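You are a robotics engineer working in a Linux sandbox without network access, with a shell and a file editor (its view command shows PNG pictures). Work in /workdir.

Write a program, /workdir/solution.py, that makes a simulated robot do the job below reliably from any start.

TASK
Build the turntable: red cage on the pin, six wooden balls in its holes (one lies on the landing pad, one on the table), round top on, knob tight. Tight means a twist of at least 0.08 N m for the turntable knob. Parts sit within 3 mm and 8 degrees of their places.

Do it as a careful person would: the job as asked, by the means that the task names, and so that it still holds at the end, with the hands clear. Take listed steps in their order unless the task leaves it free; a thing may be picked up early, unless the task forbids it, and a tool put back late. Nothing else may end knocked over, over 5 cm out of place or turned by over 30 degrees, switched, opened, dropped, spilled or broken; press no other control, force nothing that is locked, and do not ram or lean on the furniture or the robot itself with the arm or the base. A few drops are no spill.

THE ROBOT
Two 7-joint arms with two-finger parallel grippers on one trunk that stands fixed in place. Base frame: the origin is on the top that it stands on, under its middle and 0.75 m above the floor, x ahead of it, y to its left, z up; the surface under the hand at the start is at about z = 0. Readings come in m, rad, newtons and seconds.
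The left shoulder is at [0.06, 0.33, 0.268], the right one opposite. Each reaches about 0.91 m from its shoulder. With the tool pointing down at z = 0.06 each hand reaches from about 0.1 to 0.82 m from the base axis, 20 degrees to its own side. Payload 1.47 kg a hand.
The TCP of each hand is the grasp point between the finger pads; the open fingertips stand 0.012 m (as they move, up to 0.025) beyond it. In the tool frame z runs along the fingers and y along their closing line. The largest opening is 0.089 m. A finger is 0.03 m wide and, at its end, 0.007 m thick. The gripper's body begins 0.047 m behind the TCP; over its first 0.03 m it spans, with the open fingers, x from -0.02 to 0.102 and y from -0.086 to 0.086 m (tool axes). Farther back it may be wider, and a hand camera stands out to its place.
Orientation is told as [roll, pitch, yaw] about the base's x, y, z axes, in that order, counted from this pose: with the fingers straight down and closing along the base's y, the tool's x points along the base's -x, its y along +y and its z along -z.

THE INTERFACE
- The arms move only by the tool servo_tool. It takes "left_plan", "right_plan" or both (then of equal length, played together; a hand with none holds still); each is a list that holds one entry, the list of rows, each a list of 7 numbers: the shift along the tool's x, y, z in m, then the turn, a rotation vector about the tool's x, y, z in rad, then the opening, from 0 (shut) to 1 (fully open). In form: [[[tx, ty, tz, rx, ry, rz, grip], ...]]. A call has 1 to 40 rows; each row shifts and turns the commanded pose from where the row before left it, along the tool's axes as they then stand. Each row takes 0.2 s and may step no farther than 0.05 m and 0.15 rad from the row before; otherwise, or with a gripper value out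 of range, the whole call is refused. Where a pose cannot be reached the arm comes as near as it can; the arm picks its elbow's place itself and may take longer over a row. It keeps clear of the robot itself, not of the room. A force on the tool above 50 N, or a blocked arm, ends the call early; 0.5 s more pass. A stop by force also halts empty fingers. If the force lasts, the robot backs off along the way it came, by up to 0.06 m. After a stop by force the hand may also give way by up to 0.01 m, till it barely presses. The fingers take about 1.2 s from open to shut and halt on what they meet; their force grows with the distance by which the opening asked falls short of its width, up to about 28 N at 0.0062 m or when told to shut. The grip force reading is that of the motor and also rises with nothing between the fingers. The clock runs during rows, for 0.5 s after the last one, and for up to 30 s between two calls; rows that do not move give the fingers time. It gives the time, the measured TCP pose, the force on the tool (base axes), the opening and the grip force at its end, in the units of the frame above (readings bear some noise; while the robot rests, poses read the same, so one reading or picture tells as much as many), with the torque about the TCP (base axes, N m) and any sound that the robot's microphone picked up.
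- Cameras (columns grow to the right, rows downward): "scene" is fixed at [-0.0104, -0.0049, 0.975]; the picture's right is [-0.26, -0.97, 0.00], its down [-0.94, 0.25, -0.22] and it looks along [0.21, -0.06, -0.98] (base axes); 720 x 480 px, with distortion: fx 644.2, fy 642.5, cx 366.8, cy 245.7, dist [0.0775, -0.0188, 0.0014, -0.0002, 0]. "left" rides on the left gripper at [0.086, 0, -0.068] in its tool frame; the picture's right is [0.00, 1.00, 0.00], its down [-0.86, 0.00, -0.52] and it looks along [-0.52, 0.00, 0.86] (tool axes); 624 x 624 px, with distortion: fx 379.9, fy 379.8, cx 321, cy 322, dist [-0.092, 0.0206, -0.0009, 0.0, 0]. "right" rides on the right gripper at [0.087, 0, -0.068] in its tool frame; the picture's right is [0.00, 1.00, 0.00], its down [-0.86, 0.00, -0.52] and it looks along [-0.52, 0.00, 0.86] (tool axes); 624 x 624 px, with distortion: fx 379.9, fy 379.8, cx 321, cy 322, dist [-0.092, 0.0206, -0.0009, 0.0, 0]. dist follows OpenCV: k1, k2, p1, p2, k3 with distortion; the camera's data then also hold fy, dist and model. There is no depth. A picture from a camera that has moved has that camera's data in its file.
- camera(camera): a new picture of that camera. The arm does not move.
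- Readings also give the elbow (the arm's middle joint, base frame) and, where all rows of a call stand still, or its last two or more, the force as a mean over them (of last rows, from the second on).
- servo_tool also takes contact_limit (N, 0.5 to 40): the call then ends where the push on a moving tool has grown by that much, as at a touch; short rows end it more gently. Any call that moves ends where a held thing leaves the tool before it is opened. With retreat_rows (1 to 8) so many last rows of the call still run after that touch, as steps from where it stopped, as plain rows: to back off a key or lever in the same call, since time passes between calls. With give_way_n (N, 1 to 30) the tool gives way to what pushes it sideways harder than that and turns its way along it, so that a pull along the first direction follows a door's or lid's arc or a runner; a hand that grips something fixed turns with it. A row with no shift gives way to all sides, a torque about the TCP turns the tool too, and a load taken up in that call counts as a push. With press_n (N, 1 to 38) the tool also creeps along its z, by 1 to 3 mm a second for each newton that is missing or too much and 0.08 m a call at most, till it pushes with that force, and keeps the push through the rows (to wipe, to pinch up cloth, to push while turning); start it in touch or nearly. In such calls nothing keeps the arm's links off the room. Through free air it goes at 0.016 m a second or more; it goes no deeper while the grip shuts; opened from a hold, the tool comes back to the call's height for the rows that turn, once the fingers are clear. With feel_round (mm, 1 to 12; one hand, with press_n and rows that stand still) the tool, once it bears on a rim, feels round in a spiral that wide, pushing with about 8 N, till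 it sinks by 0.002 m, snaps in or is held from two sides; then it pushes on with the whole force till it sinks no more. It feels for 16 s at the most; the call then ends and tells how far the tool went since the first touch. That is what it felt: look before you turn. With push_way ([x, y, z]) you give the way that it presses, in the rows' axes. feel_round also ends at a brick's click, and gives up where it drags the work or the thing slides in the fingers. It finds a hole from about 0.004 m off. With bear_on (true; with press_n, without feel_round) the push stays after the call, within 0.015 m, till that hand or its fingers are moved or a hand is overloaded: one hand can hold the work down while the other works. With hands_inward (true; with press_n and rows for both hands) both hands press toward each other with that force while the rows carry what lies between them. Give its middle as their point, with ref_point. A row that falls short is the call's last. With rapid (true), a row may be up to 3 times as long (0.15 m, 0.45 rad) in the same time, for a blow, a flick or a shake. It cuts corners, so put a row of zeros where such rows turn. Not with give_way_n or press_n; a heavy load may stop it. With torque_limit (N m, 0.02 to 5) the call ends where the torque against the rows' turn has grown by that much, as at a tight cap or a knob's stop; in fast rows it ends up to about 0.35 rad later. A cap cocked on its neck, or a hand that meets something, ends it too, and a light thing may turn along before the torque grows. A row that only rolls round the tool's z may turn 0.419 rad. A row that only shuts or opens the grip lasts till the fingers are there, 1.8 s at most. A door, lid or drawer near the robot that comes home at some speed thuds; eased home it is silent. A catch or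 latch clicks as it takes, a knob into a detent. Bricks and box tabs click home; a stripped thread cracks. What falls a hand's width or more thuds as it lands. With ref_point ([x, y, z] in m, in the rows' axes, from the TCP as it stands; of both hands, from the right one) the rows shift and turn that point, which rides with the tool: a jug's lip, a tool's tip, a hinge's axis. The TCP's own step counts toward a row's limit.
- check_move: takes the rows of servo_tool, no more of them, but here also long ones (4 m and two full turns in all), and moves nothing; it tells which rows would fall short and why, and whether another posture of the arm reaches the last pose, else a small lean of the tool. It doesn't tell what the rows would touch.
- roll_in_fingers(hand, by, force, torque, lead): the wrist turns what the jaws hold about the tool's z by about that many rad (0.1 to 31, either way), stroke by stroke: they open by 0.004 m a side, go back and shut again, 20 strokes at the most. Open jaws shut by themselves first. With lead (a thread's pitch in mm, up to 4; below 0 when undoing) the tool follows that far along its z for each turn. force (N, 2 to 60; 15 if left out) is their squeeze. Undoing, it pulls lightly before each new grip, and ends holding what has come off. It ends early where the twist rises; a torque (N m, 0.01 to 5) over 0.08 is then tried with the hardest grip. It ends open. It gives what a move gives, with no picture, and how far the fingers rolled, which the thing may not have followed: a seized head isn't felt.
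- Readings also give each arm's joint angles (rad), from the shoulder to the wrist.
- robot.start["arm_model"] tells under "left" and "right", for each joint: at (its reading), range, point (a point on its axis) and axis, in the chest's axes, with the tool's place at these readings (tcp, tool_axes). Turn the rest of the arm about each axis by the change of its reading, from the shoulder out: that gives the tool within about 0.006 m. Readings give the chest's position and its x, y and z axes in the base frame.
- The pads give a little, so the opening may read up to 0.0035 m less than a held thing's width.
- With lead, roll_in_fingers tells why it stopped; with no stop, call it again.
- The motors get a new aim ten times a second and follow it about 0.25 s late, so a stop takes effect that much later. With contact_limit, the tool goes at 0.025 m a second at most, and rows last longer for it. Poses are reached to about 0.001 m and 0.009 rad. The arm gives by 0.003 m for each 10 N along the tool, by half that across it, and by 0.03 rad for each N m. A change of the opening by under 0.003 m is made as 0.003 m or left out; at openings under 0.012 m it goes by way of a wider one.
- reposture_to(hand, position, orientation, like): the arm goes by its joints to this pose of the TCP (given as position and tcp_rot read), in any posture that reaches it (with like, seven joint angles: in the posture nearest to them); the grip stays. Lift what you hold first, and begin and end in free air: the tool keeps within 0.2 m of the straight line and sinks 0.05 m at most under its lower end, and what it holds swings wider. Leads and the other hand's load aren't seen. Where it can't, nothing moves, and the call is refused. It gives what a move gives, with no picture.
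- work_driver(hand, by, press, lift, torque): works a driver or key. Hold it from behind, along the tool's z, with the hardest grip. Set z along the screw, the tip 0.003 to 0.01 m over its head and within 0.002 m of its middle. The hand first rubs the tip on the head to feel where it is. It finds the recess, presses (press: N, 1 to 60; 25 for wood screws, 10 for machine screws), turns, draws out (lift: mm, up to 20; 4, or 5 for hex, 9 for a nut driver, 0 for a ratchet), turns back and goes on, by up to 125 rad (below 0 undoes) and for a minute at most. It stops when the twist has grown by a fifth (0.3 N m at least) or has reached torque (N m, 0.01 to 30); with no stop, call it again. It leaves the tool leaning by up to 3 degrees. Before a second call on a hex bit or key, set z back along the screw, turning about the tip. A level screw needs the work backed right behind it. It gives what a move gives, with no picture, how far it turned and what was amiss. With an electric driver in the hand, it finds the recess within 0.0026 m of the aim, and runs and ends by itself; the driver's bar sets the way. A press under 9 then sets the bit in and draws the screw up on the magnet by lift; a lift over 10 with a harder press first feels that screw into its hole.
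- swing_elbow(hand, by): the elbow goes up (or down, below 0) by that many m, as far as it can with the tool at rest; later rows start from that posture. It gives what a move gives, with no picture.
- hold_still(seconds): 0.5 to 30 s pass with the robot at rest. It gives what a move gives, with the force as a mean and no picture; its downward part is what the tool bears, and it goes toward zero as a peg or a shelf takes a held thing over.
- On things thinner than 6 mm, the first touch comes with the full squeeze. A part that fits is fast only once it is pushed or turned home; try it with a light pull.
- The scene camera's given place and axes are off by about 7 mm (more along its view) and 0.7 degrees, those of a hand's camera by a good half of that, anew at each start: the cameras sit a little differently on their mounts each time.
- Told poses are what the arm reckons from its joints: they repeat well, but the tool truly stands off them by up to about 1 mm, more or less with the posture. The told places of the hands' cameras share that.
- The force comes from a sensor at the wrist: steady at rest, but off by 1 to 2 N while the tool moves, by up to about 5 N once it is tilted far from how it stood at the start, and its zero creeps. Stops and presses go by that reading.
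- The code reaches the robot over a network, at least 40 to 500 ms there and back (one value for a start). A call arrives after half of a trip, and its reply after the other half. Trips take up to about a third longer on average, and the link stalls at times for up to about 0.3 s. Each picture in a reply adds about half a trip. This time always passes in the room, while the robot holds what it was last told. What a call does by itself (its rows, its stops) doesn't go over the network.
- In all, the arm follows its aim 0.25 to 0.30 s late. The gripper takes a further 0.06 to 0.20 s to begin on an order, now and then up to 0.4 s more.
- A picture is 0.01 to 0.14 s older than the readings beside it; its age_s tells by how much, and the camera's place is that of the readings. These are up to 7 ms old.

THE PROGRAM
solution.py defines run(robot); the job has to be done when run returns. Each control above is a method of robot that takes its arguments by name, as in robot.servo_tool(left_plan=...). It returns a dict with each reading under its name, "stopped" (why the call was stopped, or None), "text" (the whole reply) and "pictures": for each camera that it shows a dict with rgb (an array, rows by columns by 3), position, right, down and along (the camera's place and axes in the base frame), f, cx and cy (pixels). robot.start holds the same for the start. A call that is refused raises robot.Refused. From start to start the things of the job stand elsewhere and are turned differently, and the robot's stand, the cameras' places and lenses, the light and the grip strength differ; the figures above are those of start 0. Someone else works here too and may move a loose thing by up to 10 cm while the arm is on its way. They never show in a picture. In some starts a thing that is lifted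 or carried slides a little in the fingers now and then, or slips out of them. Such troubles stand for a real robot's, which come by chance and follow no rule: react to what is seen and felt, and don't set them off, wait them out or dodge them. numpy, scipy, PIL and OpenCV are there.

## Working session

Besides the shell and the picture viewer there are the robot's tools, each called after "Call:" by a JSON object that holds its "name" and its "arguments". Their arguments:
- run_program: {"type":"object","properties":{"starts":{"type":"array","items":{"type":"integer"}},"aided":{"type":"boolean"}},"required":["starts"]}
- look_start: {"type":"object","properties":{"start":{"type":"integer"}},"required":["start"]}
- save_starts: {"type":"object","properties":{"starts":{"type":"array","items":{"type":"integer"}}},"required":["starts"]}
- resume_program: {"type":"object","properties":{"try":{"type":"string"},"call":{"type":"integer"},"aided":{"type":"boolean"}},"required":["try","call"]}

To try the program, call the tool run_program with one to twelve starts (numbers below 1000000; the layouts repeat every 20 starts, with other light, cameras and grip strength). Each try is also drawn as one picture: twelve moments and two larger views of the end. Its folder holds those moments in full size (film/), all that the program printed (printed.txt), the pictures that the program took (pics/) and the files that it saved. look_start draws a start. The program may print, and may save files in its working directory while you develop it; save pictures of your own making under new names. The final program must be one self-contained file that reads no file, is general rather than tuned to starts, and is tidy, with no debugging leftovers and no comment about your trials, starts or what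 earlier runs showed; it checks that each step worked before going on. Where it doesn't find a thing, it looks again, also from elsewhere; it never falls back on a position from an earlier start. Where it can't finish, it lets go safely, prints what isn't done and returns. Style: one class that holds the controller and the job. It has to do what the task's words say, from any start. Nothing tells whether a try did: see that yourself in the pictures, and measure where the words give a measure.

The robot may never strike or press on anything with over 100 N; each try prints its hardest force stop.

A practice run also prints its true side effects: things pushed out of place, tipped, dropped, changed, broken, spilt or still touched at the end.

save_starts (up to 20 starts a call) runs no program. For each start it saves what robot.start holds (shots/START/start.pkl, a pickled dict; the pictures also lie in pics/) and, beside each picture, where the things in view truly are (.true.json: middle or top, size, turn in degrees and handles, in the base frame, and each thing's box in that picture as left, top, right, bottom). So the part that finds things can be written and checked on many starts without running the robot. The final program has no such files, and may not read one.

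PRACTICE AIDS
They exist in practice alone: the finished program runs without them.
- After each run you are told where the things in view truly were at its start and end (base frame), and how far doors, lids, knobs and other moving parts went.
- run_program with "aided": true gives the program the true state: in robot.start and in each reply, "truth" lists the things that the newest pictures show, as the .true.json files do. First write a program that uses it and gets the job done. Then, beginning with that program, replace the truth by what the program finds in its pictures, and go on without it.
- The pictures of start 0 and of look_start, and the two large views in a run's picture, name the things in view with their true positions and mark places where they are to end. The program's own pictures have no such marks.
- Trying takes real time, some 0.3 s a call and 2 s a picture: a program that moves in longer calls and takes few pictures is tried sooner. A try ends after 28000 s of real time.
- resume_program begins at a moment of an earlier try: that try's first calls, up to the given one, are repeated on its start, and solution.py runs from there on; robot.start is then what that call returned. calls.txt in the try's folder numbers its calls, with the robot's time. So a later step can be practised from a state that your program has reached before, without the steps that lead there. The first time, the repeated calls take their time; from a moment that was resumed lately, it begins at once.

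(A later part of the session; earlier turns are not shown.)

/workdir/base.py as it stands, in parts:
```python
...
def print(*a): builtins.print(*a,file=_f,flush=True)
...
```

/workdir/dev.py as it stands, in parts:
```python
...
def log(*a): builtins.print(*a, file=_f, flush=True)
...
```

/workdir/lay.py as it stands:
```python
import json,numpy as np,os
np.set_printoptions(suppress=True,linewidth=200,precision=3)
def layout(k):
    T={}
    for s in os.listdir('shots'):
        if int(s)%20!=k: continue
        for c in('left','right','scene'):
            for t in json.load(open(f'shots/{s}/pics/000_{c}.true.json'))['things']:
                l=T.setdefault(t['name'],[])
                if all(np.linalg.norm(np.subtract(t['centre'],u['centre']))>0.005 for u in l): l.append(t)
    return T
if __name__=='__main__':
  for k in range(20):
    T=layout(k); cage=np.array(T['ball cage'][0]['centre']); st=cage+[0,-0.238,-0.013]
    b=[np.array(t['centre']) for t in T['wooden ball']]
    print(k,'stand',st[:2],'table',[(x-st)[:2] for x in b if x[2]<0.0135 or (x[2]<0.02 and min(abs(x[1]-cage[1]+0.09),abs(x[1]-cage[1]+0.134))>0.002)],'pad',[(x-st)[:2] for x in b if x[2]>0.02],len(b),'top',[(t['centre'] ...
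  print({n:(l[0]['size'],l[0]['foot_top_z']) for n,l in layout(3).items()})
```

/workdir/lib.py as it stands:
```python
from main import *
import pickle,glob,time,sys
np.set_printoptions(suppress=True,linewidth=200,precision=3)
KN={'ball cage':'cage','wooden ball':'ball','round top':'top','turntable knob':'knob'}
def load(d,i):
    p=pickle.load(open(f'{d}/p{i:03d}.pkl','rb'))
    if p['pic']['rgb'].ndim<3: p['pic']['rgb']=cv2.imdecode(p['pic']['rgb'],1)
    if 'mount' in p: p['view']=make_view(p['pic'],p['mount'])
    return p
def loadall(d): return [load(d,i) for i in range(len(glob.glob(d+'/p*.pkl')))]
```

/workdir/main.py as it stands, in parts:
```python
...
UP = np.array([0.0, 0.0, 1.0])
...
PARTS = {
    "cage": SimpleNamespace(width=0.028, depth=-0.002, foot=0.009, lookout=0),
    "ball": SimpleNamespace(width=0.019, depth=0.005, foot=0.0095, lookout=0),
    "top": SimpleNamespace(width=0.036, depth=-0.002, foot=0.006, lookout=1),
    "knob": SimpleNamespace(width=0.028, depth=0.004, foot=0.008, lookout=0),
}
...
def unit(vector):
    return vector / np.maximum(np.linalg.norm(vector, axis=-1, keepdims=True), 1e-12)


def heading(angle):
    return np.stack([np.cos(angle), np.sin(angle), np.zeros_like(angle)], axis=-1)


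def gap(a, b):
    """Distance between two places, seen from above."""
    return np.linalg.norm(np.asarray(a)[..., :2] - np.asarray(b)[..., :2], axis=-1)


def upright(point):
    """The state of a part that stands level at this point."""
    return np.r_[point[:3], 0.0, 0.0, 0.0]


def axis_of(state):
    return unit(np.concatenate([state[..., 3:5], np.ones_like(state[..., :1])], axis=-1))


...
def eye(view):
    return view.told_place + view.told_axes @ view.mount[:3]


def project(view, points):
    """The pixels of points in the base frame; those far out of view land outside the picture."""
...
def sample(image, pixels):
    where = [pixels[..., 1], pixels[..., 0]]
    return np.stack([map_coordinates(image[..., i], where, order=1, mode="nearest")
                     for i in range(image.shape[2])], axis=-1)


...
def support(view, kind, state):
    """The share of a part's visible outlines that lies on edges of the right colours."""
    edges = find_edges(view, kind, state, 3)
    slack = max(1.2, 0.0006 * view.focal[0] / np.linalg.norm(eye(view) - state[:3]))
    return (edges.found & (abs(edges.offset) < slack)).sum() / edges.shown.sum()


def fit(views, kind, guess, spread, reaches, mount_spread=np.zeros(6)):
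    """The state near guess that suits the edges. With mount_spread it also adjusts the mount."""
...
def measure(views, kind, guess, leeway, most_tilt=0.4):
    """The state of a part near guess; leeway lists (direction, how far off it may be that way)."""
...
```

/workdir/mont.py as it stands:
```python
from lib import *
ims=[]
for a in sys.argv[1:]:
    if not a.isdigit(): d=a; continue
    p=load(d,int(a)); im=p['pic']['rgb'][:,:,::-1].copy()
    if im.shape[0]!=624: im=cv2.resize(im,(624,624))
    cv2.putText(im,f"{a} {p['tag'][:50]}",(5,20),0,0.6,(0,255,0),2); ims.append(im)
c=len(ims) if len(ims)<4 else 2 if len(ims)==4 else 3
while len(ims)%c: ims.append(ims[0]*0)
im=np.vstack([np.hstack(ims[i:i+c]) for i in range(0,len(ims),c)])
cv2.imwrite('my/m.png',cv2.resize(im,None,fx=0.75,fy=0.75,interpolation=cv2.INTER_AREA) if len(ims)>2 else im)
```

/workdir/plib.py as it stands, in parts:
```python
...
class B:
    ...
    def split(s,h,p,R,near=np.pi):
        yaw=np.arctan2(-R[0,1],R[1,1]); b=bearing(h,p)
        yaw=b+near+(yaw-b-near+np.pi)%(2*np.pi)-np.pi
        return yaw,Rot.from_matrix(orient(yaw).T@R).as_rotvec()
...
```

```bash
cd /workdir && cat at.sh; sh at.sh 017_start206 "^#15[5-9]" 70 200; cat dev.py
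```

```text
# sh at.sh run pattern nlines [width]: log from the first line matching pattern
n=$(grep -n "$2" runs/$1/log.txt | head -1 | cut -d: -f1)
awk -v n=$n 'NR>=n' runs/$1/log.txt | grep -v "TRUTH wooden" | sed "s/'//g; s/  */ /g; s/contact_limit/cl/; s/, \(mount_disc\|load_balls\|fasten_knob\|fetch\|start_knob\)//g; s/<.*<[a-z_]*//; s/j7 [-0-9.]* //; s/stopped in row \([0-9]*\) ([a-z]* hand)/r\1/; s/the force on the tool changed by.*/touch/; s/np.float64//; s/\(\.[0-9]\{4\}\)[0-9]*/\1/g; s/,//g" | cut -c1-${4:-190} | head -$3
#156 t=228.9 l [0.3759 0.3201 0.2427] [-0.002 0.222 0.347] F [0.3 -0.3 0.1] Tz -0.03 w 0.0887 0.1 [look spot sightings] 
#157 t=230.5 l [0.3757 0.319 0.2417] [-0.003 0.22 0.347] F [0.1 0.0 0.3] Tz 0.0 w 0.0887 0.1 [raise_elbow look spot] {hand: left position: [0.3756 0.3194 0.2420] like: [-0.0214 -0.463 0.0 2.323 -0.166
#158 pic 40 left snap
#160 t=232.9 l [0.3966 0.1991 0.2419] [0.0 0.22 0.003] F [-0.1 0.0 0.0] Tz -0.01 w 0.0887 0.1 [look spot sightings] 
#161 pic 41 left snap
 SPOT ball [0.3548 0.2539 0.0083] 0.32 pics 40 41
 SEEN ball 0.32 [0.354 0.2539 0.0086 0. 0. 0. ] 0.61 err [-1. -0.1 -1.4] tilt 98
 PLAN left ball cost 0.16 yaw 0.52 lean 0.00
#163 t=237.2 l [0.3538 0.2541 0.2497] [-0.002 -0.004 0.525] F [0.0 -0.3 0.2] Tz -0.01 w 0.0328 0.1 [grasp] 
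#164 t=245.4 l [0.3537 0.2543 0.068] [0.0 -0.002 0.525] F [0.2 0.0 0.2] Tz 0.0 w 0.0328 0.0 [grasp] {cl: 4} 
#165 pic 42 left snap
#166 t=249.2 l [0.3604 0.2565 0.0311] [-0.002 -0.005 0.525] F [-0.7 0.0 0.9] Tz 0.0 w 0.0328 0.0 [steer grasp] {cl: 4} STOP r12: touch
#167 t=250.2 l [0.3595 0.2567 0.0322] [-0.002 -0.002 0.525] F [-0.2 -0.1 0.2] Tz -0.01 w 0.0328 0.0 [grasp] 
#168 t=252.5 l [0.3589 0.256 0.2691] [-0.002 -0.004 0.525] F [0.0 0.2 0.3] Tz 0.0 w 0.0328 0.0 [grasp] 
 GRASP ball False
#170 t=255.5 l [0.3731 0.3192 0.2421] [-0.002 0.216 0.352] F [-0.3 -0.3 0.3] Tz 0.0 w 0.0887 0.0 [look spot sightings] 
#171 pic 43 left snap
#173 t=258.0 l [0.3946 0.1984 0.2418] [-0.002 0.222 0.002] F [0.2 0.2 0.3] Tz 0.02 w 0.0887 0.1 [look spot sightings] 
#174 pic 44 left snap
 SPOT ball [0.354 0.2539 0.0086] 0.32 pics 43 44
 SEEN ball 0.32 [0.3541 0.2538 0.01 0. 0. 0. ] 0.62 err [-0.9 -0.2 0. ] tilt 98
 PLAN left ball cost 1.11 yaw 0.17 lean 0.07
#176 t=262.0 l [0.3529 0.2529 0.2492] [0.0 0.07 0.173] F [0.0 -0.2 0.2] Tz -0.01 w 0.0331 0.1 [grasp] 
#177 t=270.1 l [0.3505 0.2527 0.0688] [0.0 0.072 0.173] F [0.0 0.1 0.3] Tz 0.0 w 0.0331 0.0 [grasp] {cl: 4} 
#178 pic 45 left snap
#179 t=273.1 l [0.3531 0.2536 0.0412] [0.002 0.07 0.173] F [0.0 -0.1 0.1] Tz 0.0 w 0.0331 0.1 [steer grasp] {cl: 4} STOP r9: touch
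#180 t=274.2 l [0.3529 0.2535 0.0425] [0.0 0.072 0.173] F [0.3 0.0 0.2] Tz 0.0 w 0.0331 0.0 [grasp] 
#181 t=276.4 l [0.3525 0.2536 0.2701] [0.0 0.07 0.173] F [-0.4 -0.2 0.0] Tz -0.01 w 0.0331 0.0 [grasp] 
 GRASP ball False
#183 t=279.4 l [0.3742 0.3193 0.2436] [0.0 0.22 0.348] F [-0.2 -0.4 0.0] Tz -0.02 w 0.0887 0.1 [look spot sightings] 
#184 pic 46 left snap
#186 t=281.9 l [0.3948 0.1991 0.2436] [-0.003 0.218 0.002] F [0.3 -0.1 0.3] Tz -0.01 w 0.0887 0.0 [look spot sightings] 
#187 pic 47 left snap
 SPOT ball [0.3541 0.2538 0.01 ] 0.32 pics 46 47
 SEEN ball 0.32 [0.3541 0.254 0.009 0. 0. 0. ] 0.63 err [-0.9 0. -1. ] tilt 98
 PLAN left ball cost 1.09 yaw 1.92 lean 0.07
#189 t=288.2 l [0.3532 0.2534 0.2495] [0.003 0.068 1.92] F [0.0 0.1 0.1] Tz 0.0 w 0.0331 0.1 [grasp] 
#190 t=296.1 l [0.3547 0.2523 0.0791] [0.002 0.068 1.918] F [-0.7 -0.1 1.0] Tz 0.01 w 0.0328 0.1 [grasp] {cl: 4} STOP r36: touch
#191 t=298.2 l [0.3543 0.252 0.2704] [0.0 0.07 1.918] F [0.4 -0.1 -0.1] Tz -0.02 w 0.0331 0.0 [grasp] 
 GRASP ball False
#193 t=303.2 l [0.3754 0.3172 0.242] [0.002 0.216 0.351] F [0.0 0.1 0.3] Tz 0.01 w 0.0887 0.0 [look spot sightings] 
#194 pic 48 left snap
#196 t=305.6 l [0.3958 0.1972 0.2421] [0.0 0.222 0.0] F [-0.3 0.1 0.2] Tz 0.0 w 0.0887 0.0 [look spot sightings] 
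#197 pic 49 left snap
 SPOT ball [0.3541 0.254 0.009 ] 0.32 pics 48 49
 SEEN ball 0.32 [0.354 0.2539 0.0093 0. 0. 0. ] 0.62 err [-1. -0.1 -0.7] tilt 98
 PLAN left ball cost 1.98 yaw 0.87 lean 0.00
#199 t=310.8 l [0.3544 0.252 0.2494] [0.003 0.0 0.871] F [0.3 0.0 -0.1] Tz 0.0 w 0.0331 0.0 [grasp] 
#200 t=319.1 l [0.354 0.2517 0.0683] [0.004 0.0 0.869] F [0.1 -0.1 0.3] Tz 0.0 w 0.0331 0.0 [grasp] {cl: 4} 
#201 pic 50 left snap
#202 t=322.7 l [0.3561 0.2579 0.0309] [0.002 -0.005 0.867] F [-0.1 -0.4 0.9] Tz 0.0 w 0.0331 0.0 [steer grasp] {cl: 4} STOP r12: touch
#203 t=323.8 l [0.3564 0.2573 0.0317] [0.002 -0.007 0.874] F [-0.4 -0.4 -0.8] Tz 0.0 w 0.0331 0.1 [grasp] 
#204 t=326.0 l [0.3565 0.257 0.27] [0.0 -0.005 0.876] F [-0.1 0.0 -0.1] Tz 0.0 w 0.0331 0.1 [grasp] 
 GRASP ball False
#206 t=329.5 l [0.375 0.3194 0.2434] [0.002 0.218 0.349] F [0.2 -0.3 0.2] Tz -0.02 w 0.0887 0.0 [look spot sightings] 
#207 pic 51 left snap
#209 t=331.9 l [0.3962 0.1991 0.2425] [-0.002 0.216 0.0] F [-0.1 0.1 0.2] Tz 0.0 w 0.0887 0.0 [look spot sightings] 
#210 pic 52 left snap
 SPOT ball [0.354 0.2539 0.0093] 0.32 pics 51 52
 SEEN ball 0.32 [0.3541 0.2538 0.0094 0. 0. 0. ] 0.64 err [-0.9 -0.2 -0.6] tilt 98
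 PLAN left ball cost 2.34 yaw 1.92 lean 0.07
#212 t=338.6 l [0.3545 0.2533 0.25] [0.002 0.068 1.918] F [0.1 -0.1 0.3] Tz -0.01 w 0.0331 0.0 [grasp] 
#213 t=346.6 l [0.3552 0.2523 0.0793] [0.0 0.068 1.916] F [-0.5 -0.3 0.3] Tz 0.01 w 0.0331 0.1 [grasp] {cl: 4} STOP r36: touch
#214 t=348.6 l [0.3549 0.2518 0.2701] [0.0 0.068 1.916] F [0.0 -0.2 -0.2] Tz 0.0 w 0.0331 0.0 [grasp] 
 GRASP ball False
#216 t=354.1 l [0.352 0.06 0.2483] [0.003 0.224 0.003] F [0.0 0.0 0.2] Tz -0.01 w 0.0887 0.0 [look spot sightings] 
#217 pic 53 left snap
#219 t=356.5 l [0.3522 -0.0487 0.248] [0.003 0.224 0.005] F [0.0 0.0 0.0] Tz 0.0 w 0.0887 0.0 [look spot sightings] 
#220 pic 54 left snap
 SPOT ball [0.3091 0.0078 0.0144] 0.32 pics 53 54


# ---------------- development wrapper ----------------
import pickle, builtins, time as _time, traceback, inspect as _inspect
_f = open("log.txt", "w")
def log(*a): builtins.print(*a, file=_f, flush=True)
np.set_printoptions(suppress=True, precision=4, linewidth=200)
_KN={'ball cage':'cage','wooden ball':'ball','round top':'top','turntable knob':'knob'}
def _chain(): return '<'.join(f.function for f in _inspect.stack(0)[2:12] if f.function not in('call','wrap','<lambda>','<listcomp>','build','run','move','shift') and f.filename==_inspect.stack(0)[0].filename)
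class Spy:
    def __init__(s, robot): s.r=robot; s.start=robot.start; s.Refused=robot.Refused; s.n=0; s.calls=0; s.truth=None; s.b=None; s.last=robot.start; s.known={}
    def __getattr__(s, name):
        def call(**kw):
            r=getattr(s.r,name)(**kw); s.calls+=1
            if name=='camera':
                c=kw['camera']; d={k:v for k,v in s.last.items() if k not in('pictures','arm_model')}
                pic=dict(r['pictures'][c]); pic['rgb']=cv2.imencode('.png',np.asarray(pic['rgb'],np.uint8))[1]
                d.update(pic=pic,cam=c,tag=_chain(),truth=r.get('truth'),mount=s.b.mount.get(c,np.zeros(6)).copy(),stand=dict(s.b.stand)); s.truth=r.get('truth')
                pickle.dump(d,open('p%03d.pkl'%s.n,'wb')); log('#%d'%s.calls,'pic',s.n,c,d['tag']); s.n+=1
                for t in s.truth or []:
                    if t['name'] in _KN:
                        k=s.known.setdefault(t['name'],[]); c=np.array(t['centre'])
                        if all(np.linalg.norm(c-q)>0.0025 for q in k): k.append(c); log('      TRUTH',t['name'],t['centre'],t['yaw'],t['tilt'])
            elif name=='check_move':
                if 'would fall short' in r['text']: log('#%d'%s.calls,'CHECKFAIL',_chain(),r['text'][:300].replace('\n',' | '))
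            else:
                s.last=r; h=kw.get('hand') or ('left' if 'left_plan' in kw else 'right')
                ex={k:v for k,v in r.items() if not k.startswith(('left_','right_','chest','left j','right j','stopped')) and k not in('text','truth','pictures','time')}
                log('#%d'%s.calls,'t=%.1f'%r['time'],h[0],r[h+'_position'],r[h+'_tcp_rot'],'F',r[h+'_wrist_force'],'Tz',r[h+'_ft_torque'][2],'w',r[h+'_width'],r[h+'_finger_force'],'j7',r[h+'_joint angles'][6],_chain().split('<')[:3],{k:v for k,v in kw.items() if 'plan' not in k and k!='push_way'} or '',('STOP '+r['stopped'][:200]) if r['stopped'] else '',ex or '')
            return r
        return call
def _err(spy,kind,state):
    c=[t for t in spy.truth or [] if _KN.get(t['name'])==kind]
    if not c: return ''
    t=min(c,key=lambda t:np.linalg.norm(t['centre']-state[:3]))
    return 'err %s tilt %s'%(np.round((state[:3]+0.003*(kind=='top')*axis_of(state)-t['centre'])*1000,1),t['tilt'])
def run(robot):
    global measure
    spy=Spy(robot); b=spy.b=TurntableBuilder(spy)
    def hook(name,after):
        f=getattr(b,name)
        def wrap(*a,**k):
            r=f(*a,**k); after(r,*a); return r
        setattr(b,name,wrap)
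    def spotted(r,hand,kind,target,distance,*a):
        log('   SPOT',kind,target[:3],distance,'pics',spy.n-2,spy.n-1)
        for s in r: log('     SEEN',kind,distance,s.state,'%.2f'%s.clarity,_err(spy,kind,s.state))
    hook('spot',spotted)
    hook('calibrate',lambda r,h,*a: log('   CAL',r,h,b.mount[h],b.stand.get(h)))
    hook('still_held',lambda r: r or log('   LOST!'))
    hook('seated',lambda r,k: log('   SEATED',k,bool(r),b.stand['left'],empty_holes(r.views,r.state) if r and k=='cage' else ''))
    hook('plan_grasp',lambda r,h,k,*a: log('   PLAN',h,k,r and 'cost %.2f yaw %.2f lean %.2f'%(r.cost,yaw_of(h,r.pose),r.lean)))
    hook('grasp',lambda r,h,k,*a: log('   GRASP',k,r))
    def carried(r,*a):
        if not r: return
        p,R=b.pose(b.held.hand); log('   HELD',b.held.kind,'slid',np.round((b.held.point-hold_point(b.held.kind,b.held.lean))*1000,1),np.round(np.degrees((R@b.held.axis)[:2]),1),_err(spy,b.held.kind,upright(p+R@b.held.point)))
    hook('carry',carried)
    t=_time.process_time()
    try: b.build()
    except Exception: log(traceback.format_exc()); print(traceback.format_exc()[-600:])
    log('END cpu',_time.process_time()-t,'pics',spy.n,'calls',spy.calls)
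```

```bash
cd /workdir && python3 mont.py runs/017_start206 40 41 42 45 50 0; ls runs/017_start206 | head -5; ls runs/017_start206/film; python3 -c "
from lay import *
for t in layout(6): print(t)
" | cut -c1-250
```

```text
calls.txt
film
film.png
log.txt
p000.pkl
00_0s.png
01_28s.png
02_67s.png
03_99s.png
04_145s.png
05_185s.png
06_273s.png
07_347s.png
08_480s.png
09_596s.png
10_782s.png
11_824s.png
ball cage
wooden ball
round top
turntable knob
right arrow key
down arrow key
right shift key
up arrow key
slash key
enter key
left arrow key
```

View /workdir/my/m.png

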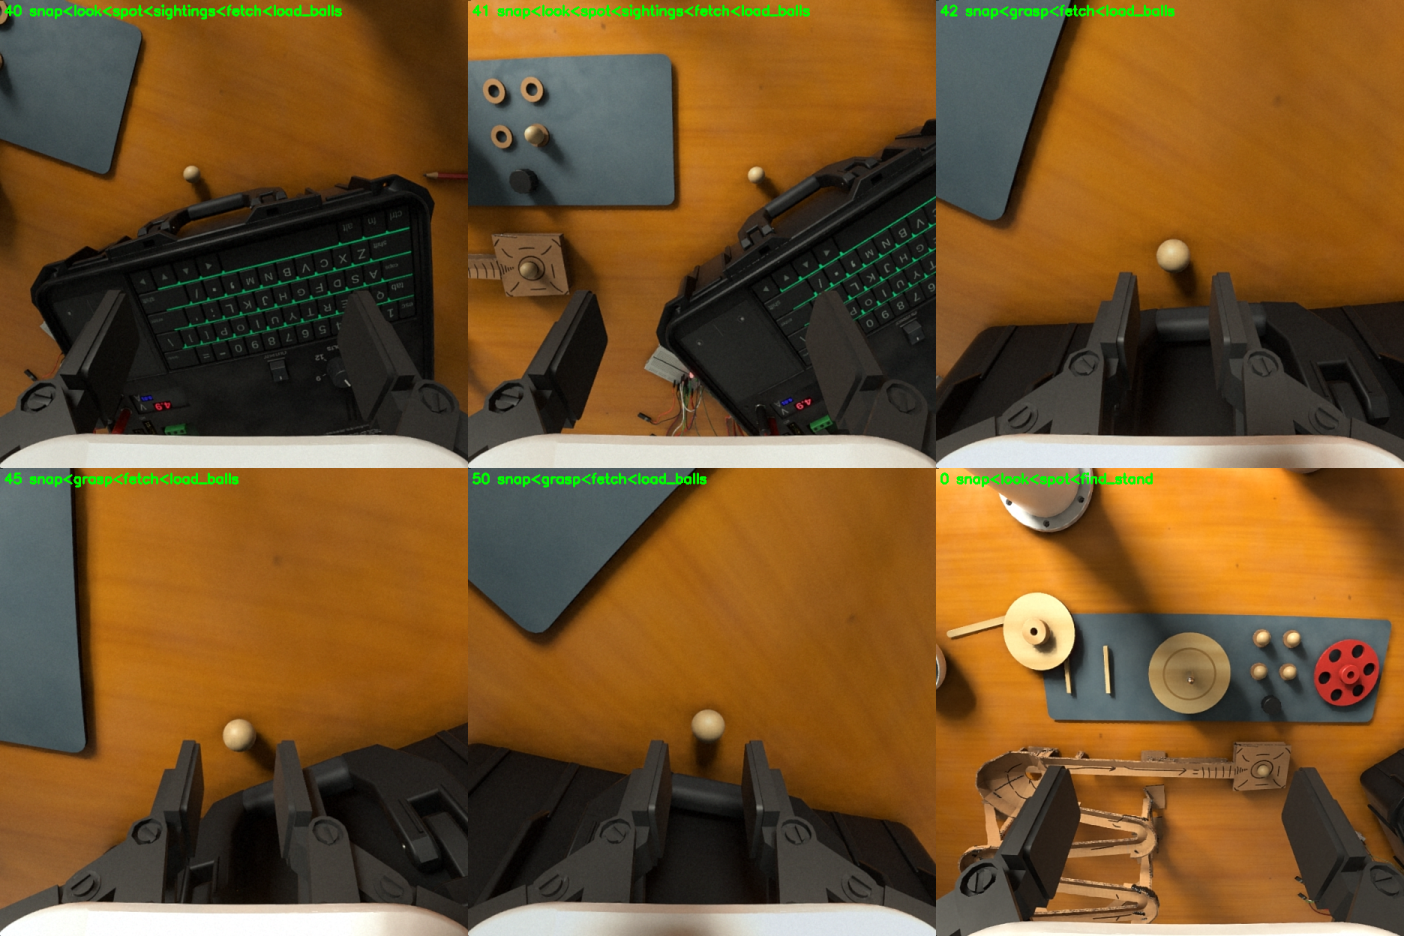

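View /workdir/runs/017_start206/film/06_273s.png

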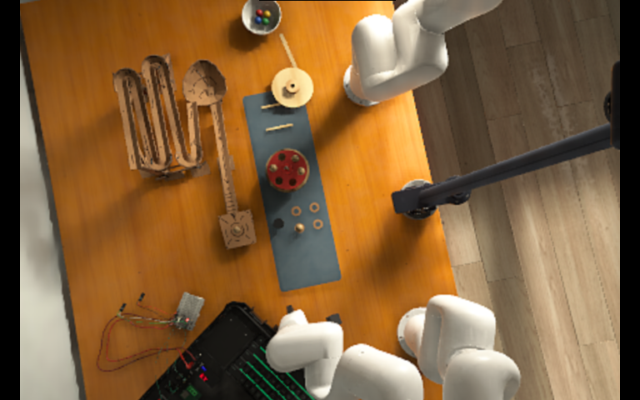

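```bash
cd /workdir && grep -n "PLAN left ball\|STOP" runs/017_start206/log.txt | sed "s/  */ /g" | cut -c1-330 | sed -n 4,50p; cat lib.py; cat lay.py
```

```text
167: PLAN left ball cost 0.12 yaw 0.00 lean 0.00
197: PLAN left ball cost 0.16 yaw 0.52 lean 0.00
201:#166 t=249.2 l [0.3604, 0.2565, 0.0311] [-0.002, -0.005, 0.525] F [-0.7, 0.0, 0.9] Tz 0.0 w 0.0328 0.0 j7 -2.37 ['steer', 'grasp', 'fetch'] {'contact_limit': 4} STOP stopped in row 12 (left hand): the force on the tool changed by as much as was asked; the commanded pose now lies on the row's line, as far along as the tool go
211: PLAN left ball cost 1.11 yaw 0.17 lean 0.07
215:#179 t=273.1 l [0.3531, 0.2536, 0.0412] [0.002, 0.07, 0.173] F [0.0, -0.1, 0.1] Tz 0.0 w 0.0331 0.1 j7 -2.754 ['steer', 'grasp', 'fetch'] {'contact_limit': 4} STOP stopped in row 9 (left hand): the force on the tool changed by as much as was asked; the commanded pose now lies on the row's line, as far along as the tool got 
225: PLAN left ball cost 1.09 yaw 1.92 lean 0.07
227:#190 t=296.1 l [0.3547, 0.2523, 0.0791] [0.002, 0.068, 1.918] F [-0.7, -0.1, 1.0] Tz 0.01 w 0.0328 0.1 j7 -1.145 ['grasp', 'fetch', 'load_balls'] {'contact_limit': 4} STOP stopped in row 36 (left hand): the force on the tool changed by as much as was asked; the commanded pose now lies on the row's line, as far along as the t
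236: PLAN left ball cost 1.98 yaw 0.87 lean 0.00
240:#202 t=322.7 l [0.3561, 0.2579, 0.0309] [0.002, -0.005, 0.867] F [-0.1, -0.4, 0.9] Tz 0.0 w 0.0331 0.0 j7 -2.004 ['steer', 'grasp', 'fetch'] {'contact_limit': 4} STOP stopped in row 12 (left hand): the force on the tool changed by as much as was asked; the commanded pose now lies on the row's line, as far along as the tool g
250: PLAN left ball cost 2.34 yaw 1.92 lean 0.07
252:#213 t=346.6 l [0.3552, 0.2523, 0.0793] [0.0, 0.068, 1.916] F [-0.5, -0.3, 0.3] Tz 0.01 w 0.0331 0.1 j7 -1.086 ['grasp', 'fetch', 'load_balls'] {'contact_limit': 4} STOP stopped in row 36 (left hand): the force on the tool changed by as much as was asked; the commanded pose now lies on the row's line, as far along as the too
261: PLAN left ball cost 2.27 yaw -0.17 lean 0.00
290: PLAN left ball cost 3.19 yaw 0.00 lean 0.00
331: PLAN left ball cost 0.16 yaw 0.52 lean 0.00
335:#282 t=466.8 l [0.3586, 0.2569, 0.0313] [0.002, -0.003, 0.522] F [-0.3, -0.2, 0.9] Tz 0.02 w 0.0328 0.1 j7 -2.379 ['steer', 'grasp', 'fetch'] {'contact_limit': 4} STOP stopped in row 11 (left hand): the force on the tool changed by as much as was asked; the commanded pose now lies on the row's line, as far along as the tool 
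345: PLAN left ball cost 1.11 yaw 0.17 lean 0.07
349:#295 t=491.4 l [0.3543, 0.2529, 0.037] [0.009, 0.072, 0.171] F [-0.2, 0.1, -0.1] Tz 0.01 w 0.0324 0.1 j7 -2.751 ['steer', 'grasp', 'fetch'] {'contact_limit': 4} STOP stopped in row 11 (left hand): the force on the tool changed by as much as was asked; the commanded pose now lies on the row's line, as far along as the tool go
359: PLAN left ball cost 1.09 yaw 1.92 lean 0.07
361:#306 t=514.8 l [0.3551, 0.2537, 0.079] [-0.007, 0.064, 1.918] F [-0.7, 0.0, 0.7] Tz 0.02 w 0.0328 0.1 j7 -1.148 ['grasp', 'fetch', 'load_balls'] {'contact_limit': 4} STOP stopped in row 37 (left hand): the force on the tool changed by as much as was asked; the commanded pose now lies on the row's line, as far along as the to
370: PLAN left ball cost 2.00 yaw 0.17 lean 0.00
374:#318 t=540.2 l [0.3569, 0.2538, 0.0365] [0.012, -0.005, 0.169] F [0.4, -0.6, 0.5] Tz -0.01 w 0.0328 0.1 j7 -2.646 ['steer', 'grasp', 'fetch'] {'contact_limit': 4} STOP stopped in row 11 (left hand): the force on the tool changed by as much as was asked; the commanded pose now lies on the row's line, as far along as the tool 
384: PLAN left ball cost 1.98 yaw 1.57 lean 0.00
386:#329 t=563.2 l [0.3538, 0.2532, 0.0765] [-0.005, -0.009, 1.566] F [0.2, 0.2, 0.2] Tz -0.01 w 0.0328 0.2 j7 -1.312 ['grasp', 'fetch', 'load_balls'] {'contact_limit': 4} STOP stopped in row 37 (left hand): the force on the tool changed by as much as was asked; the commanded pose now lies on the row's line, as far along as the 
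402: PLAN left ball cost 3.17 yaw 0.17 lean 0.07
406:#348 t=596.3 l [0.353, 0.2539, 0.0408] [0.0, 0.072, 0.177] F [-0.4, -0.4, 0.9] Tz 0.03 w 0.0328 0.3 j7 -2.765 ['steer', 'grasp', 'fetch'] {'contact_limit': 4} STOP stopped in row 10 (left hand): the force on the tool changed by as much as was asked; the commanded pose now lies on the row's line, as far along as the tool got 
422: PLAN left ball cost 3.03 yaw 1.92 lean 0.07
424:#365 t=631.0 l [0.3566, 0.2514, 0.0787] [-0.008, 0.07, 1.92] F [-0.6, 0.0, 0.6] Tz 0.02 w 0.0324 0.1 j7 -1.143 ['grasp', 'fetch', 'load_balls'] {'contact_limit': 4} STOP stopped in row 37 (left hand): the force on the tool changed by as much as was asked; the commanded pose now lies on the row's line, as far along as the too
478: PLAN left ball cost 3.93 yaw 1.40 lean 0.00
480:#412 t=724.6 l [0.3544, 0.2537, 0.0774] [-0.004, -0.003, 1.396] F [-1.5, -0.5, 0.9] Tz -0.01 w 0.0328 0.0 j7 -1.548 ['grasp', 'fetch', 'load_balls'] {'contact_limit': 4} STOP stopped in row 37 (left hand): the force on the tool changed by as much as was asked; the commanded pose now lies on the row's line, as far along as th
495: PLAN left ball cost 4.42 yaw 0.17 lean 0.00
499:#430 t=755.8 l [0.3534, 0.2541, 0.037] [-0.003, -0.003, 0.175] F [-0.5, -0.5, 0.4] Tz 0.02 w 0.0331 0.2 j7 -2.684 ['steer', 'grasp', 'fetch'] {'contact_limit': 4} STOP stopped in row 10 (left hand): the force on the tool changed by as much as was asked; the commanded pose now lies on the row's line, as far along as the tool 
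from main import *
import pickle,glob,time,sys
np.set_printoptions(suppress=True,linewidth=200,precision=3)
KN={'ball cage':'cage','wooden ball':'ball','round top':'top','turntable knob':'knob'}
def load(d,i):
    p=pickle.load(open(f'{d}/p{i:03d}.pkl','rb'))
    if p['pic']['rgb'].ndim<3: p['pic']['rgb']=cv2.imdecode(p['pic']['rgb'],1)
    if 'mount' in p: p['view']=make_view(p['pic'],p['mount'])
    return p
def loadall(d): return [load(d,i) for i in range(len(glob.glob(d+'/p*.pkl')))]
import json,numpy as np,os
np.set_printoptions(suppress=True,linewidth=200,precision=3)
def layout(k):
    T={}
    for s in os.listdir('shots'):
        if int(s)%20!=k: continue
        for c in('left','right','scene'):
            for t in json.load(open(f'shots/{s}/pics/000_{c}.true.json'))['things']:
                l=T.setdefault(t['name'],[])
                if all(np.linalg.norm(np.subtract(t['centre'],u['centre']))>0.005 for u in l): l.append(t)
    return T
if __name__=='__main__':
  for k in range(20):
    T=layout(k); cage=np.array(T['ball cage'][0]['centre']); st=cage+[0,-0.238,-0.013]
    b=[np.array(t['centre']) for t in T['wooden ball']]
    print(k,'stand',st[:2],'table',[(x-st)[:2] for x in b if x[2]<0.0135 or (x[2]<0.02 and min(abs(x[1]-cage[1]+0.09),abs(x[1]-cage[1]+0.134))>0.002)],'pad',[(x-st)[:2] for x in b if x[2]>0.02],len(b),'top',[(t['centre'][:2],t['tilt']) for t in T.get('round top',[])])
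  print({n:(l[0]['size'],l[0]['foot_top_z']) for n,l in layout(3).items()})
```

```bash
cd /workdir && cat > t20.py <<'E'
from lib import *
d='runs/017_start206'
for a,b,c,st in ((40,41,42,[0.354,0.2539,0.0086]),(48,49,50,[0.354,0.2539,0.0093]),(43,44,45,[0.3541,0.2538,0.01])):
    A,B,C=[load(d,i) for i in (a,b,c)]
    st=upright(np.array(st))
    s=measure([C['view'],A['view'],B['view']],'ball',st,[(UP,0.007),([1,0],0.002),([0,1],0.002)],most_tilt=0.0)
    s2=fit([C['view']],'ball',s,[0.001]*3+[0]*3,(4,2))
    print(s,s2,support(C['view'],'ball',s2),[ (t['name'],t['centre']) for t in C['truth']], C['left_position'])
for t in load(d,40)['truth']:
    if 'key' not in t['name']: print(t)
E
python3 t20.py; grep -n "^#16[3-8]" runs/017_start206/log.txt | cut -c1-700; sed -n 160,168p runs/017_start206/calls.txt | cut -c1-600
```

```text
[0.354 0.254 0.009 0.    0.    0.   ] [ 0.361  0.257 -0.004  0.     0.     0.   ] 0.8541666666666666 [('ball cage', [0.309, -0.141, 0.047]), ('wooden ball', [0.276, -0.13, 0.048]), ('wooden ball', [0.342, -0.151, 0.048]), ('wooden ball', [0.31, 0.008, 0.014]), ('wooden ball', [0.283, -0.164, 0.048]), ('wooden ball', [0.465, -0.018, 0.028]), ('wooden ball', [0.355, 0.254, 0.01]), ('round top', [0.254, -0.355, 0.015]), ('turntable knob', [0.36, -0.014, 0.012]), ('carrying handle', [0.377, 0.292, 0.043]), ('alt key', [0.339, 0.406, 0.104]), ('Z key', [0.354, 0.424, 0.104]), ('fn key', [0.327, 0.423, 0.104]), ('8 key', [0.465, 0.384, 0.104]), ('ctrl key', [0.315, 0.44, 0.104]), ('left shift key', [0.338, 0.446, 0.104])] [0.3537, 0.2543, 0.068]
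[0.354 0.254 0.009 0.    0.    0.   ] [ 0.358  0.259 -0.002  0.     0.     0.   ] 0.875 [('ball cage', [0.309, -0.141, 0.047]), ('wooden ball', [0.276, -0.13, 0.048]), ('wooden ball', [0.342, -0.151, 0.048]), ('wooden ball', [0.31, 0.008, 0.014]), ('wooden ball', [0.283, -0.164, 0.048]), ('wooden ball', [0.465, -0.018, 0.028]), ('wooden ball', [0.355, 0.254, 0.01]), ('round top', [0.254, -0.355, 0.015]), ('turntable knob', [0.36, -0.014, 0.012]), ('carrying handle', [0.377, 0.292, 0.043]), ('alt key', [0.339, 0.406, 0.104]), ('Z key', [0.354, 0.424, 0.104]), ('8 key', [0.465, 0.384, 0.104]), ('fn key', [0.327, 0.423, 0.104]), ('ctrl key', [0.315, 0.44, 0.104]), ('left shift key', [0.338, 0.446, 0.104])] [0.354, 0.2517, 0.0683]
[0.354 0.254 0.009 0.    0.    0.   ] [0.353 0.254 0.01  0.    0.    0.   ] 0.8333333333333334 [('ball cage', [0.309, -0.141, 0.047]), ('wooden ball', [0.276, -0.13, 0.048]), ('wooden ball', [0.342, -0.151, 0.048]), ('wooden ball', [0.31, 0.008, 0.014]), ('wooden ball', [0.283, -0.164, 0.048]), ('wooden ball', [0.465, -0.018, 0.028]), ('wooden ball', [0.355, 0.254, 0.01]), ('round top', [0.254, -0.355, 0.015]), ('turntable knob', [0.36, -0.014, 0.012]), ('carrying handle', [0.377, 0.292, 0.043]), ('alt key', [0.339, 0.406, 0.104]), ('Z key', [0.354, 0.424, 0.104]), ('fn key', [0.327, 0.423, 0.104]), ('8 key', [0.465, 0.384, 0.104]), ('ctrl key', [0.315, 0.44, 0.104]), ('left shift key', [0.338, 0.446, 0.104])] [0.3505, 0.2527, 0.0688]
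{'name': 'ball cage', 'centre': [0.309, -0.141, 0.047], 'size': [0.1, 0.1, 0.018], 'yaw': -78.0, 'tilt': 0, 'foot_top_z': [0.038, 0.056]}
{'name': 'wooden ball', 'centre': [0.276, -0.13, 0.048], 'size': [0.019, 0.019, 0.019], 'yaw': -98.0, 'tilt': 101, 'foot_top_z': [0.035, 0.061]}
{'name': 'wooden ball', 'centre': [0.342, -0.151, 0.048], 'size': [0.019, 0.019, 0.019], 'yaw': -108.0, 'tilt': 78, 'foot_top_z': [0.033, 0.062]}
{'name': 'wooden ball', 'centre': [0.31, 0.008, 0.014], 'size': [0.019, 0.019, 0.019], 'yaw': 90.0, 'tilt': 114, 'foot_top_z': [0.0, 0.028]}
{'name': 'wooden ball', 'centre': [0.283, -0.164, 0.048], 'size': [0.019, 0.019, 0.019], 'yaw': 123.0, 'tilt': 151, 'foot_top_z': [0.033, 0.062]}
{'name': 'wooden ball', 'centre': [0.465, -0.018, 0.028], 'size': [0.019, 0.019, 0.019], 'yaw': -89.0, 'tilt': 61, 'foot_top_z': [0.012, 0.044]}
{'name': 'wooden ball', 'centre': [0.355, 0.254, 0.01], 'size': [0.019, 0.019, 0.019], 'yaw': 74.0, 'tilt': 98, 'foot_top_z': [-0.004, 0.023]}
{'name': 'round top', 'centre': [0.254, -0.355, 0.015], 'size': [0.108, 0.108, 0.018], 'yaw': 92.0, 'tilt': 6, 'foot_top_z': [-0.001, 0.032]}
{'name': 'turntable knob', 'centre': [0.36, -0.014, 0.012], 'size': [0.028, 0.028, 0.016], 'yaw': -90.0, 'tilt': 0, 'foot_top_z': [0.004, 0.02]}
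198:#163 t=237.2 l [0.3538, 0.2541, 0.2497] [-0.002, -0.004, 0.525] F [0.0, -0.3, 0.2] Tz -0.01 w 0.0328 0.1 j7 -2.377 ['grasp', 'fetch', 'load_balls']   
199:#164 t=245.4 l [0.3537, 0.2543, 0.068] [0.0, -0.002, 0.525] F [0.2, 0.0, 0.2] Tz 0.0 w 0.0328 0.0 j7 -2.368 ['grasp', 'fetch', 'load_balls'] {'contact_limit': 4}  
200:#165 pic 42 left snap<grasp<fetch<load_balls
201:#166 t=249.2 l [0.3604, 0.2565, 0.0311] [-0.002, -0.005, 0.525] F [-0.7, 0.0, 0.9] Tz 0.0 w 0.0328 0.0 j7 -2.37 ['steer', 'grasp', 'fetch'] {'contact_limit': 4} STOP stopped in row 12 (left hand): the force on the tool changed by as much as was asked; the commanded pose now lies on the row's line, as far along as the tool got 
202:#167 t=250.2 l [0.3595, 0.2567, 0.0322] [-0.002, -0.002, 0.525] F [-0.2, -0.1, 0.2] Tz -0.01 w 0.0328 0.0 j7 -2.375 ['grasp', 'fetch', 'load_balls']   
203:#168 t=252.5 l [0.3589, 0.256, 0.2691] [-0.002, -0.004, 0.525] F [0.0, 0.2, 0.3] Tz 0.0 w 0.0328 0.0 j7 -2.367 ['grasp', 'fetch', 'load_balls']   
160 232.9 s servo_tool
161 233.1 s camera
162 234.1 s check_move
163 237.2 s servo_tool
164 245.4 s servo_tool
165 245.6 s camera
166 249.2 s servo_tool
167 250.2 s servo_tool
168 252.5 s servo_tool
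```

```bash
cd /workdir && cat > t21.py <<'E'
from lib import *
d='runs/017_start206'
C=load(d,42)
print([t for t in C['truth'] if 'handle' in t['name']])
# rectified side profile: sample a vertical plane through the ball along the case normal
from PIL import Image
ball=np.array([0.355,0.254,0.0095])
ims=[]
for i in (40,41,42):
    v=load(d,i)['view']
    row=[]
    for z in (0.0,0.043,0.11):
        n=heading(np.array(0.62)); t=np.cross(UP,n)
        u=np.arange(-0.03,0.12,0.0005); w=np.arange(-0.11,0.11,0.0005)
        P=np.r_[ball[:2],z]+u[:,None,None]*n+w[None,:,None]*t
        im=np.clip(255*(sample(v.rgb,project(v,P))/255)**0.6,0,255).astype(np.uint8).copy()
        for k in range(0,12,1): cv2.line(im,(0,60+20*k),(440 if k%5==0 else 20,60+20*k),(0,255,0),1)
        cv2.circle(im,(220,60),19,(255,0,0),1); cv2.putText(im,f'{i} z={z}',(5,15),0,0.5,(255,255,255))
        row.append(im)
    ims.append(np.hstack(row))
Image.fromarray(np.vstack(ims)).save('my/rect.png')
E
python3 t21.py
```

```text
[{'name': 'carrying handle', 'centre': [0.377, 0.292, 0.043], 'handles': [[0.377, 0.292, 0.024]], 'moves': 'turns', 'axis': [-0.57, 0.82, 0.0], 'pivot': [0.377, 0.292, 0.076], 'now': 0.0, 'shut_open': [0.0, 90.0]}]
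```

View /workdir/my/rect.png

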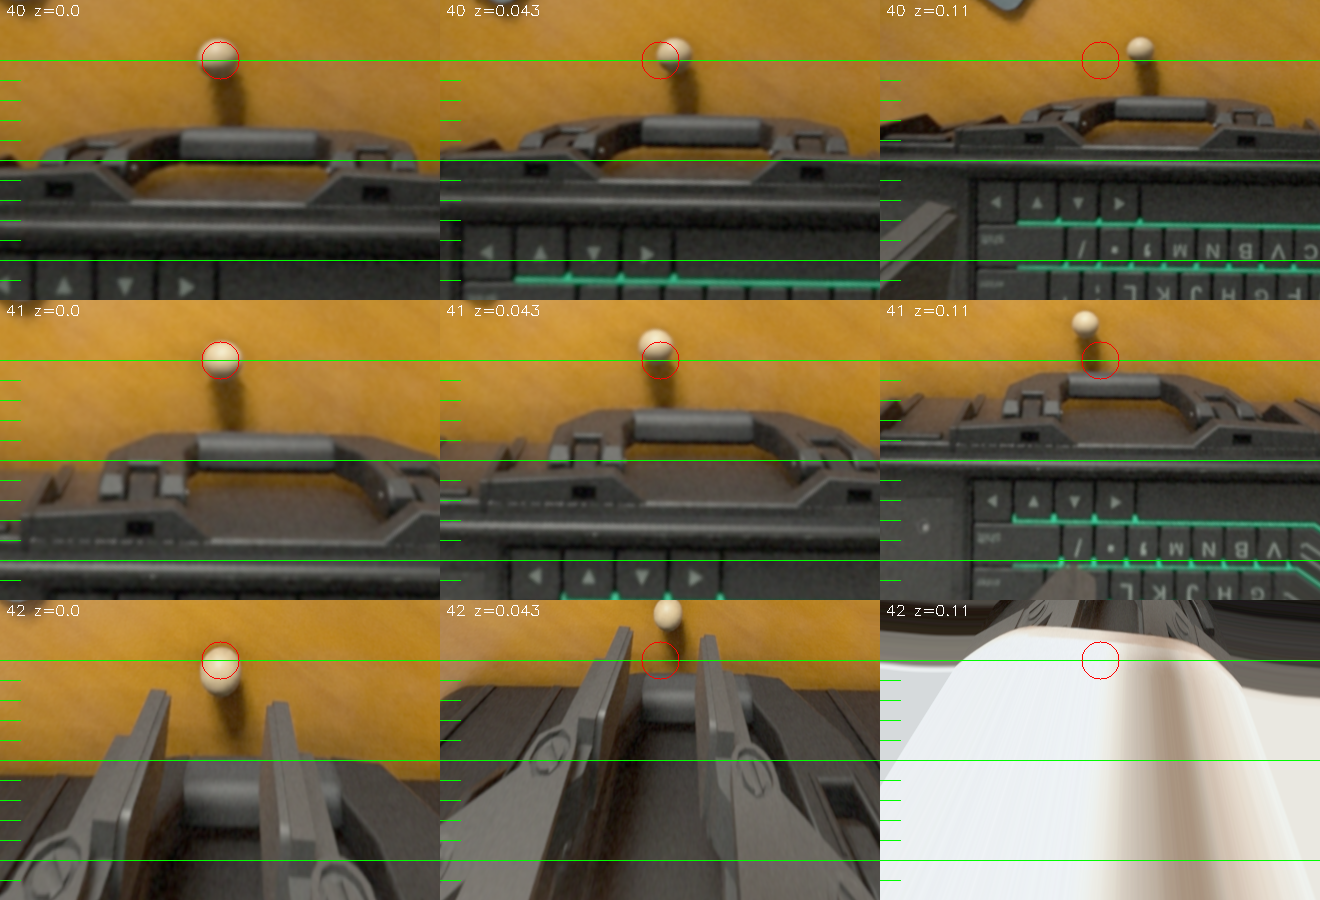

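```bash
cd /workdir && cat > t22.py <<'E'
from lib import *
import re
from multiprocessing import Pool
def one(d):
    out=[]; L=open(d+'/log.txt').read().split('\n'); seen=[]
    for n,l in enumerate(L):
        m=re.match(r'\s+SPOT (\w+) \[(.*)\] .* pics (\d+) (\d+)',l)
        if m: kind=m[1]; pics=int(m[3]),int(m[4]); seen=[]; tgt=np.array(m[2].split(),float)
        m=re.match(r'\s+SEEN \w+ \S+ \[(.*?)\]',l)
        if m: seen.append(np.array(m[1].split(),float))
        m=re.match(r'#\d+ pic (\d+) \w+ snap<grasp',l)
        if m and seen:
            st=min(seen,key=lambda s:gap(s,tgt)); A,B,C=[load(d,i) for i in (*pics,int(m[1]))]
            v=C['view']
            s=measure([v,A['view'],B['view']],kind,st,[(UP,0.007),([1,0],0.002),([0,1],0.002)],most_tilt=0.0)
            s2=fit([v],kind,s,[0.001]*3+[0]*3,(4,2))
            sight=unit(s[:3]-eye(v)); s3=s2.copy(); s3[:3]=eye(v)+unit(s2[:3]-eye(v))*np.linalg.norm(s[:3]-eye(v))
            T=[np.array(t['centre']) for t in C['truth'] if KN.get(t['name'])==kind]
            if not T: continue
            t=min(T,key=lambda t:gap(t,st))
            out.append((d,int(m[1]),kind,[(x[:3]+0.003*(kind=='top')*axis_of(x)-t)*1000 for x in (st,s,s2,s3)],support(v,kind,s),support(v,kind,s2)))
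    return out
if __name__=='__main__':
    R=sum(Pool(8).map(one,sys.argv[1:]),[])
    for kind in PARTS:
        E=np.array([r[3] for r in R if r[2]==kind])
        print(kind,len(E))
        for j,n in enumerate(('near','three','single','proj')):
            xy=np.hypot(E[:,j,0],E[:,j,1]); print('  ',n,'xy med %.1f p90 %.1f max %.1f'%(np.median(xy),np.percentile(xy,90),xy.max()),'z med %.1f min %.1f max %.1f'%(np.median(E[:,j,2]),E[:,j,2].min(),E[:,j,2].max()))
        print('   support three',np.sort([r[4] for r in R if r[2]==kind])[:6],'single',np.sort([r[5] for r in R if r[2]==kind])[:6])
    for r in R:
        if abs(r[3][2]).max()>4: print(r)
E
nproc; python3 t22.py runs/016* runs/017*
```

```text
2
cage 12
   near xy med 0.9 p90 1.4 max 1.4 z med 0.2 min -0.6 max 1.6
   three xy med 0.8 p90 1.3 max 1.3 z med -0.2 min -0.9 max 2.1
   single xy med 1.0 p90 1.4 max 1.6 z med 0.4 min -0.9 max 1.6
   proj xy med 0.9 p90 1.3 max 1.5 z med -0.2 min -0.9 max 2.2
   support three [0.702 0.732 0.759 0.839 0.848 0.875] single [0.845 0.854 0.866 0.881 0.893 0.905]
ball 78
   near xy med 0.8 p90 1.4 max 3.3 z med 0.7 min -2.2 max 9.3
   three xy med 0.9 p90 1.2 max 1.7 z med -0.1 min -1.6 max 2.0
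   single xy med 0.9 p90 1.7 max 6.8 z med 0.4 min -13.9 max 1.9
   proj xy med 0.9 p90 1.3 max 2.0 z med -0.2 min -1.6 max 2.0
   support three [0.417 0.542 0.542 0.667 0.688 0.688] single [0.604 0.667 0.688 0.688 0.708 0.708]
top 11
   near xy med 0.8 p90 1.5 max 1.9 z med 0.9 min -1.0 max 1.5
   three xy med 0.5 p90 1.8 max 2.2 z med 1.0 min -0.4 max 2.4
   single xy med 0.5 p90 1.7 max 2.3 z med 1.0 min -0.2 max 2.6
   proj xy med 0.5 p90 1.6 max 2.3 z med 1.0 min -0.4 max 2.9
   support three [0.25  0.729 0.781 0.802 0.823 0.833] single [0.781 0.802 0.802 0.812 0.823 0.854]
knob 11
   near xy med 0.9 p90 1.4 max 1.5 z med 0.2 min -2.3 max 2.4
   three xy med 0.9 p90 1.4 max 1.5 z med -0.0 min -1.1 max 1.2
   single xy med 1.2 p90 2.8 max 3.2 z med -0.5 min -2.7 max 5.9
   proj xy med 0.8 p90 1.2 max 1.7 z med 0.0 min -1.1 max 1.6
   support three [0.458 0.5   0.604 0.646 0.667 0.667] single [0.521 0.625 0.646 0.667 0.667 0.708]
('runs/016_start118', 70, 'knob', [array([-0.2,  0.1, -0.5]), array([-0.209,  0.171, -0.036]), array([-2.421,  1.383,  4.517]), array([0.43 , 0.868, 0.307])], np.float64(0.4583333333333333), np.float64(0.5208333333333334))
('runs/017_start206', 42, 'ball', [array([-1. , -0.1, -1.4]), array([-1.191,  0.093, -0.6  ]), array([  5.9  ,   3.375, -13.868]), array([-1.641, -0.616, -1.091])], np.float64(0.5416666666666666), np.float64(0.8541666666666666))
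('runs/017_start206', 50, 'ball', [array([-1. , -0.1, -0.7]), array([-1.149,  0.026, -0.553]), array([  2.574,   5.129, -11.559]), array([-2.03 , -0.243, -1.083])], np.float64(0.5416666666666666), np.float64(0.875))
('runs/017_start206', 69, 'ball', [array([-0.9, -0.1, -0.3]), array([-0.988, -0.043, -0.458]), array([  4.797,   3.383, -12.38 ]), array([-1.852, -0.211, -1.021])], np.float64(0.4166666666666667), np.float64(0.9166666666666666))
('runs/017_start206', 77, 'ball', [array([-0.7, -0.2, -1.9]), array([-0.924,  0.037, -0.929]), array([ 2.024,  0.554, -6.147]), array([-1.272,  0.041, -1.159])], np.float64(0.75), np.float64(0.6041666666666666))
('runs/017_start213', 70, 'knob', [array([-0.9,  0.8,  0.3]), array([-0.971,  0.437,  1.086]), array([-3.232, -0.096,  5.934]), array([-0.209, -0.156,  1.624])], np.float64(0.5), np.float64(0.7083333333333334))
```

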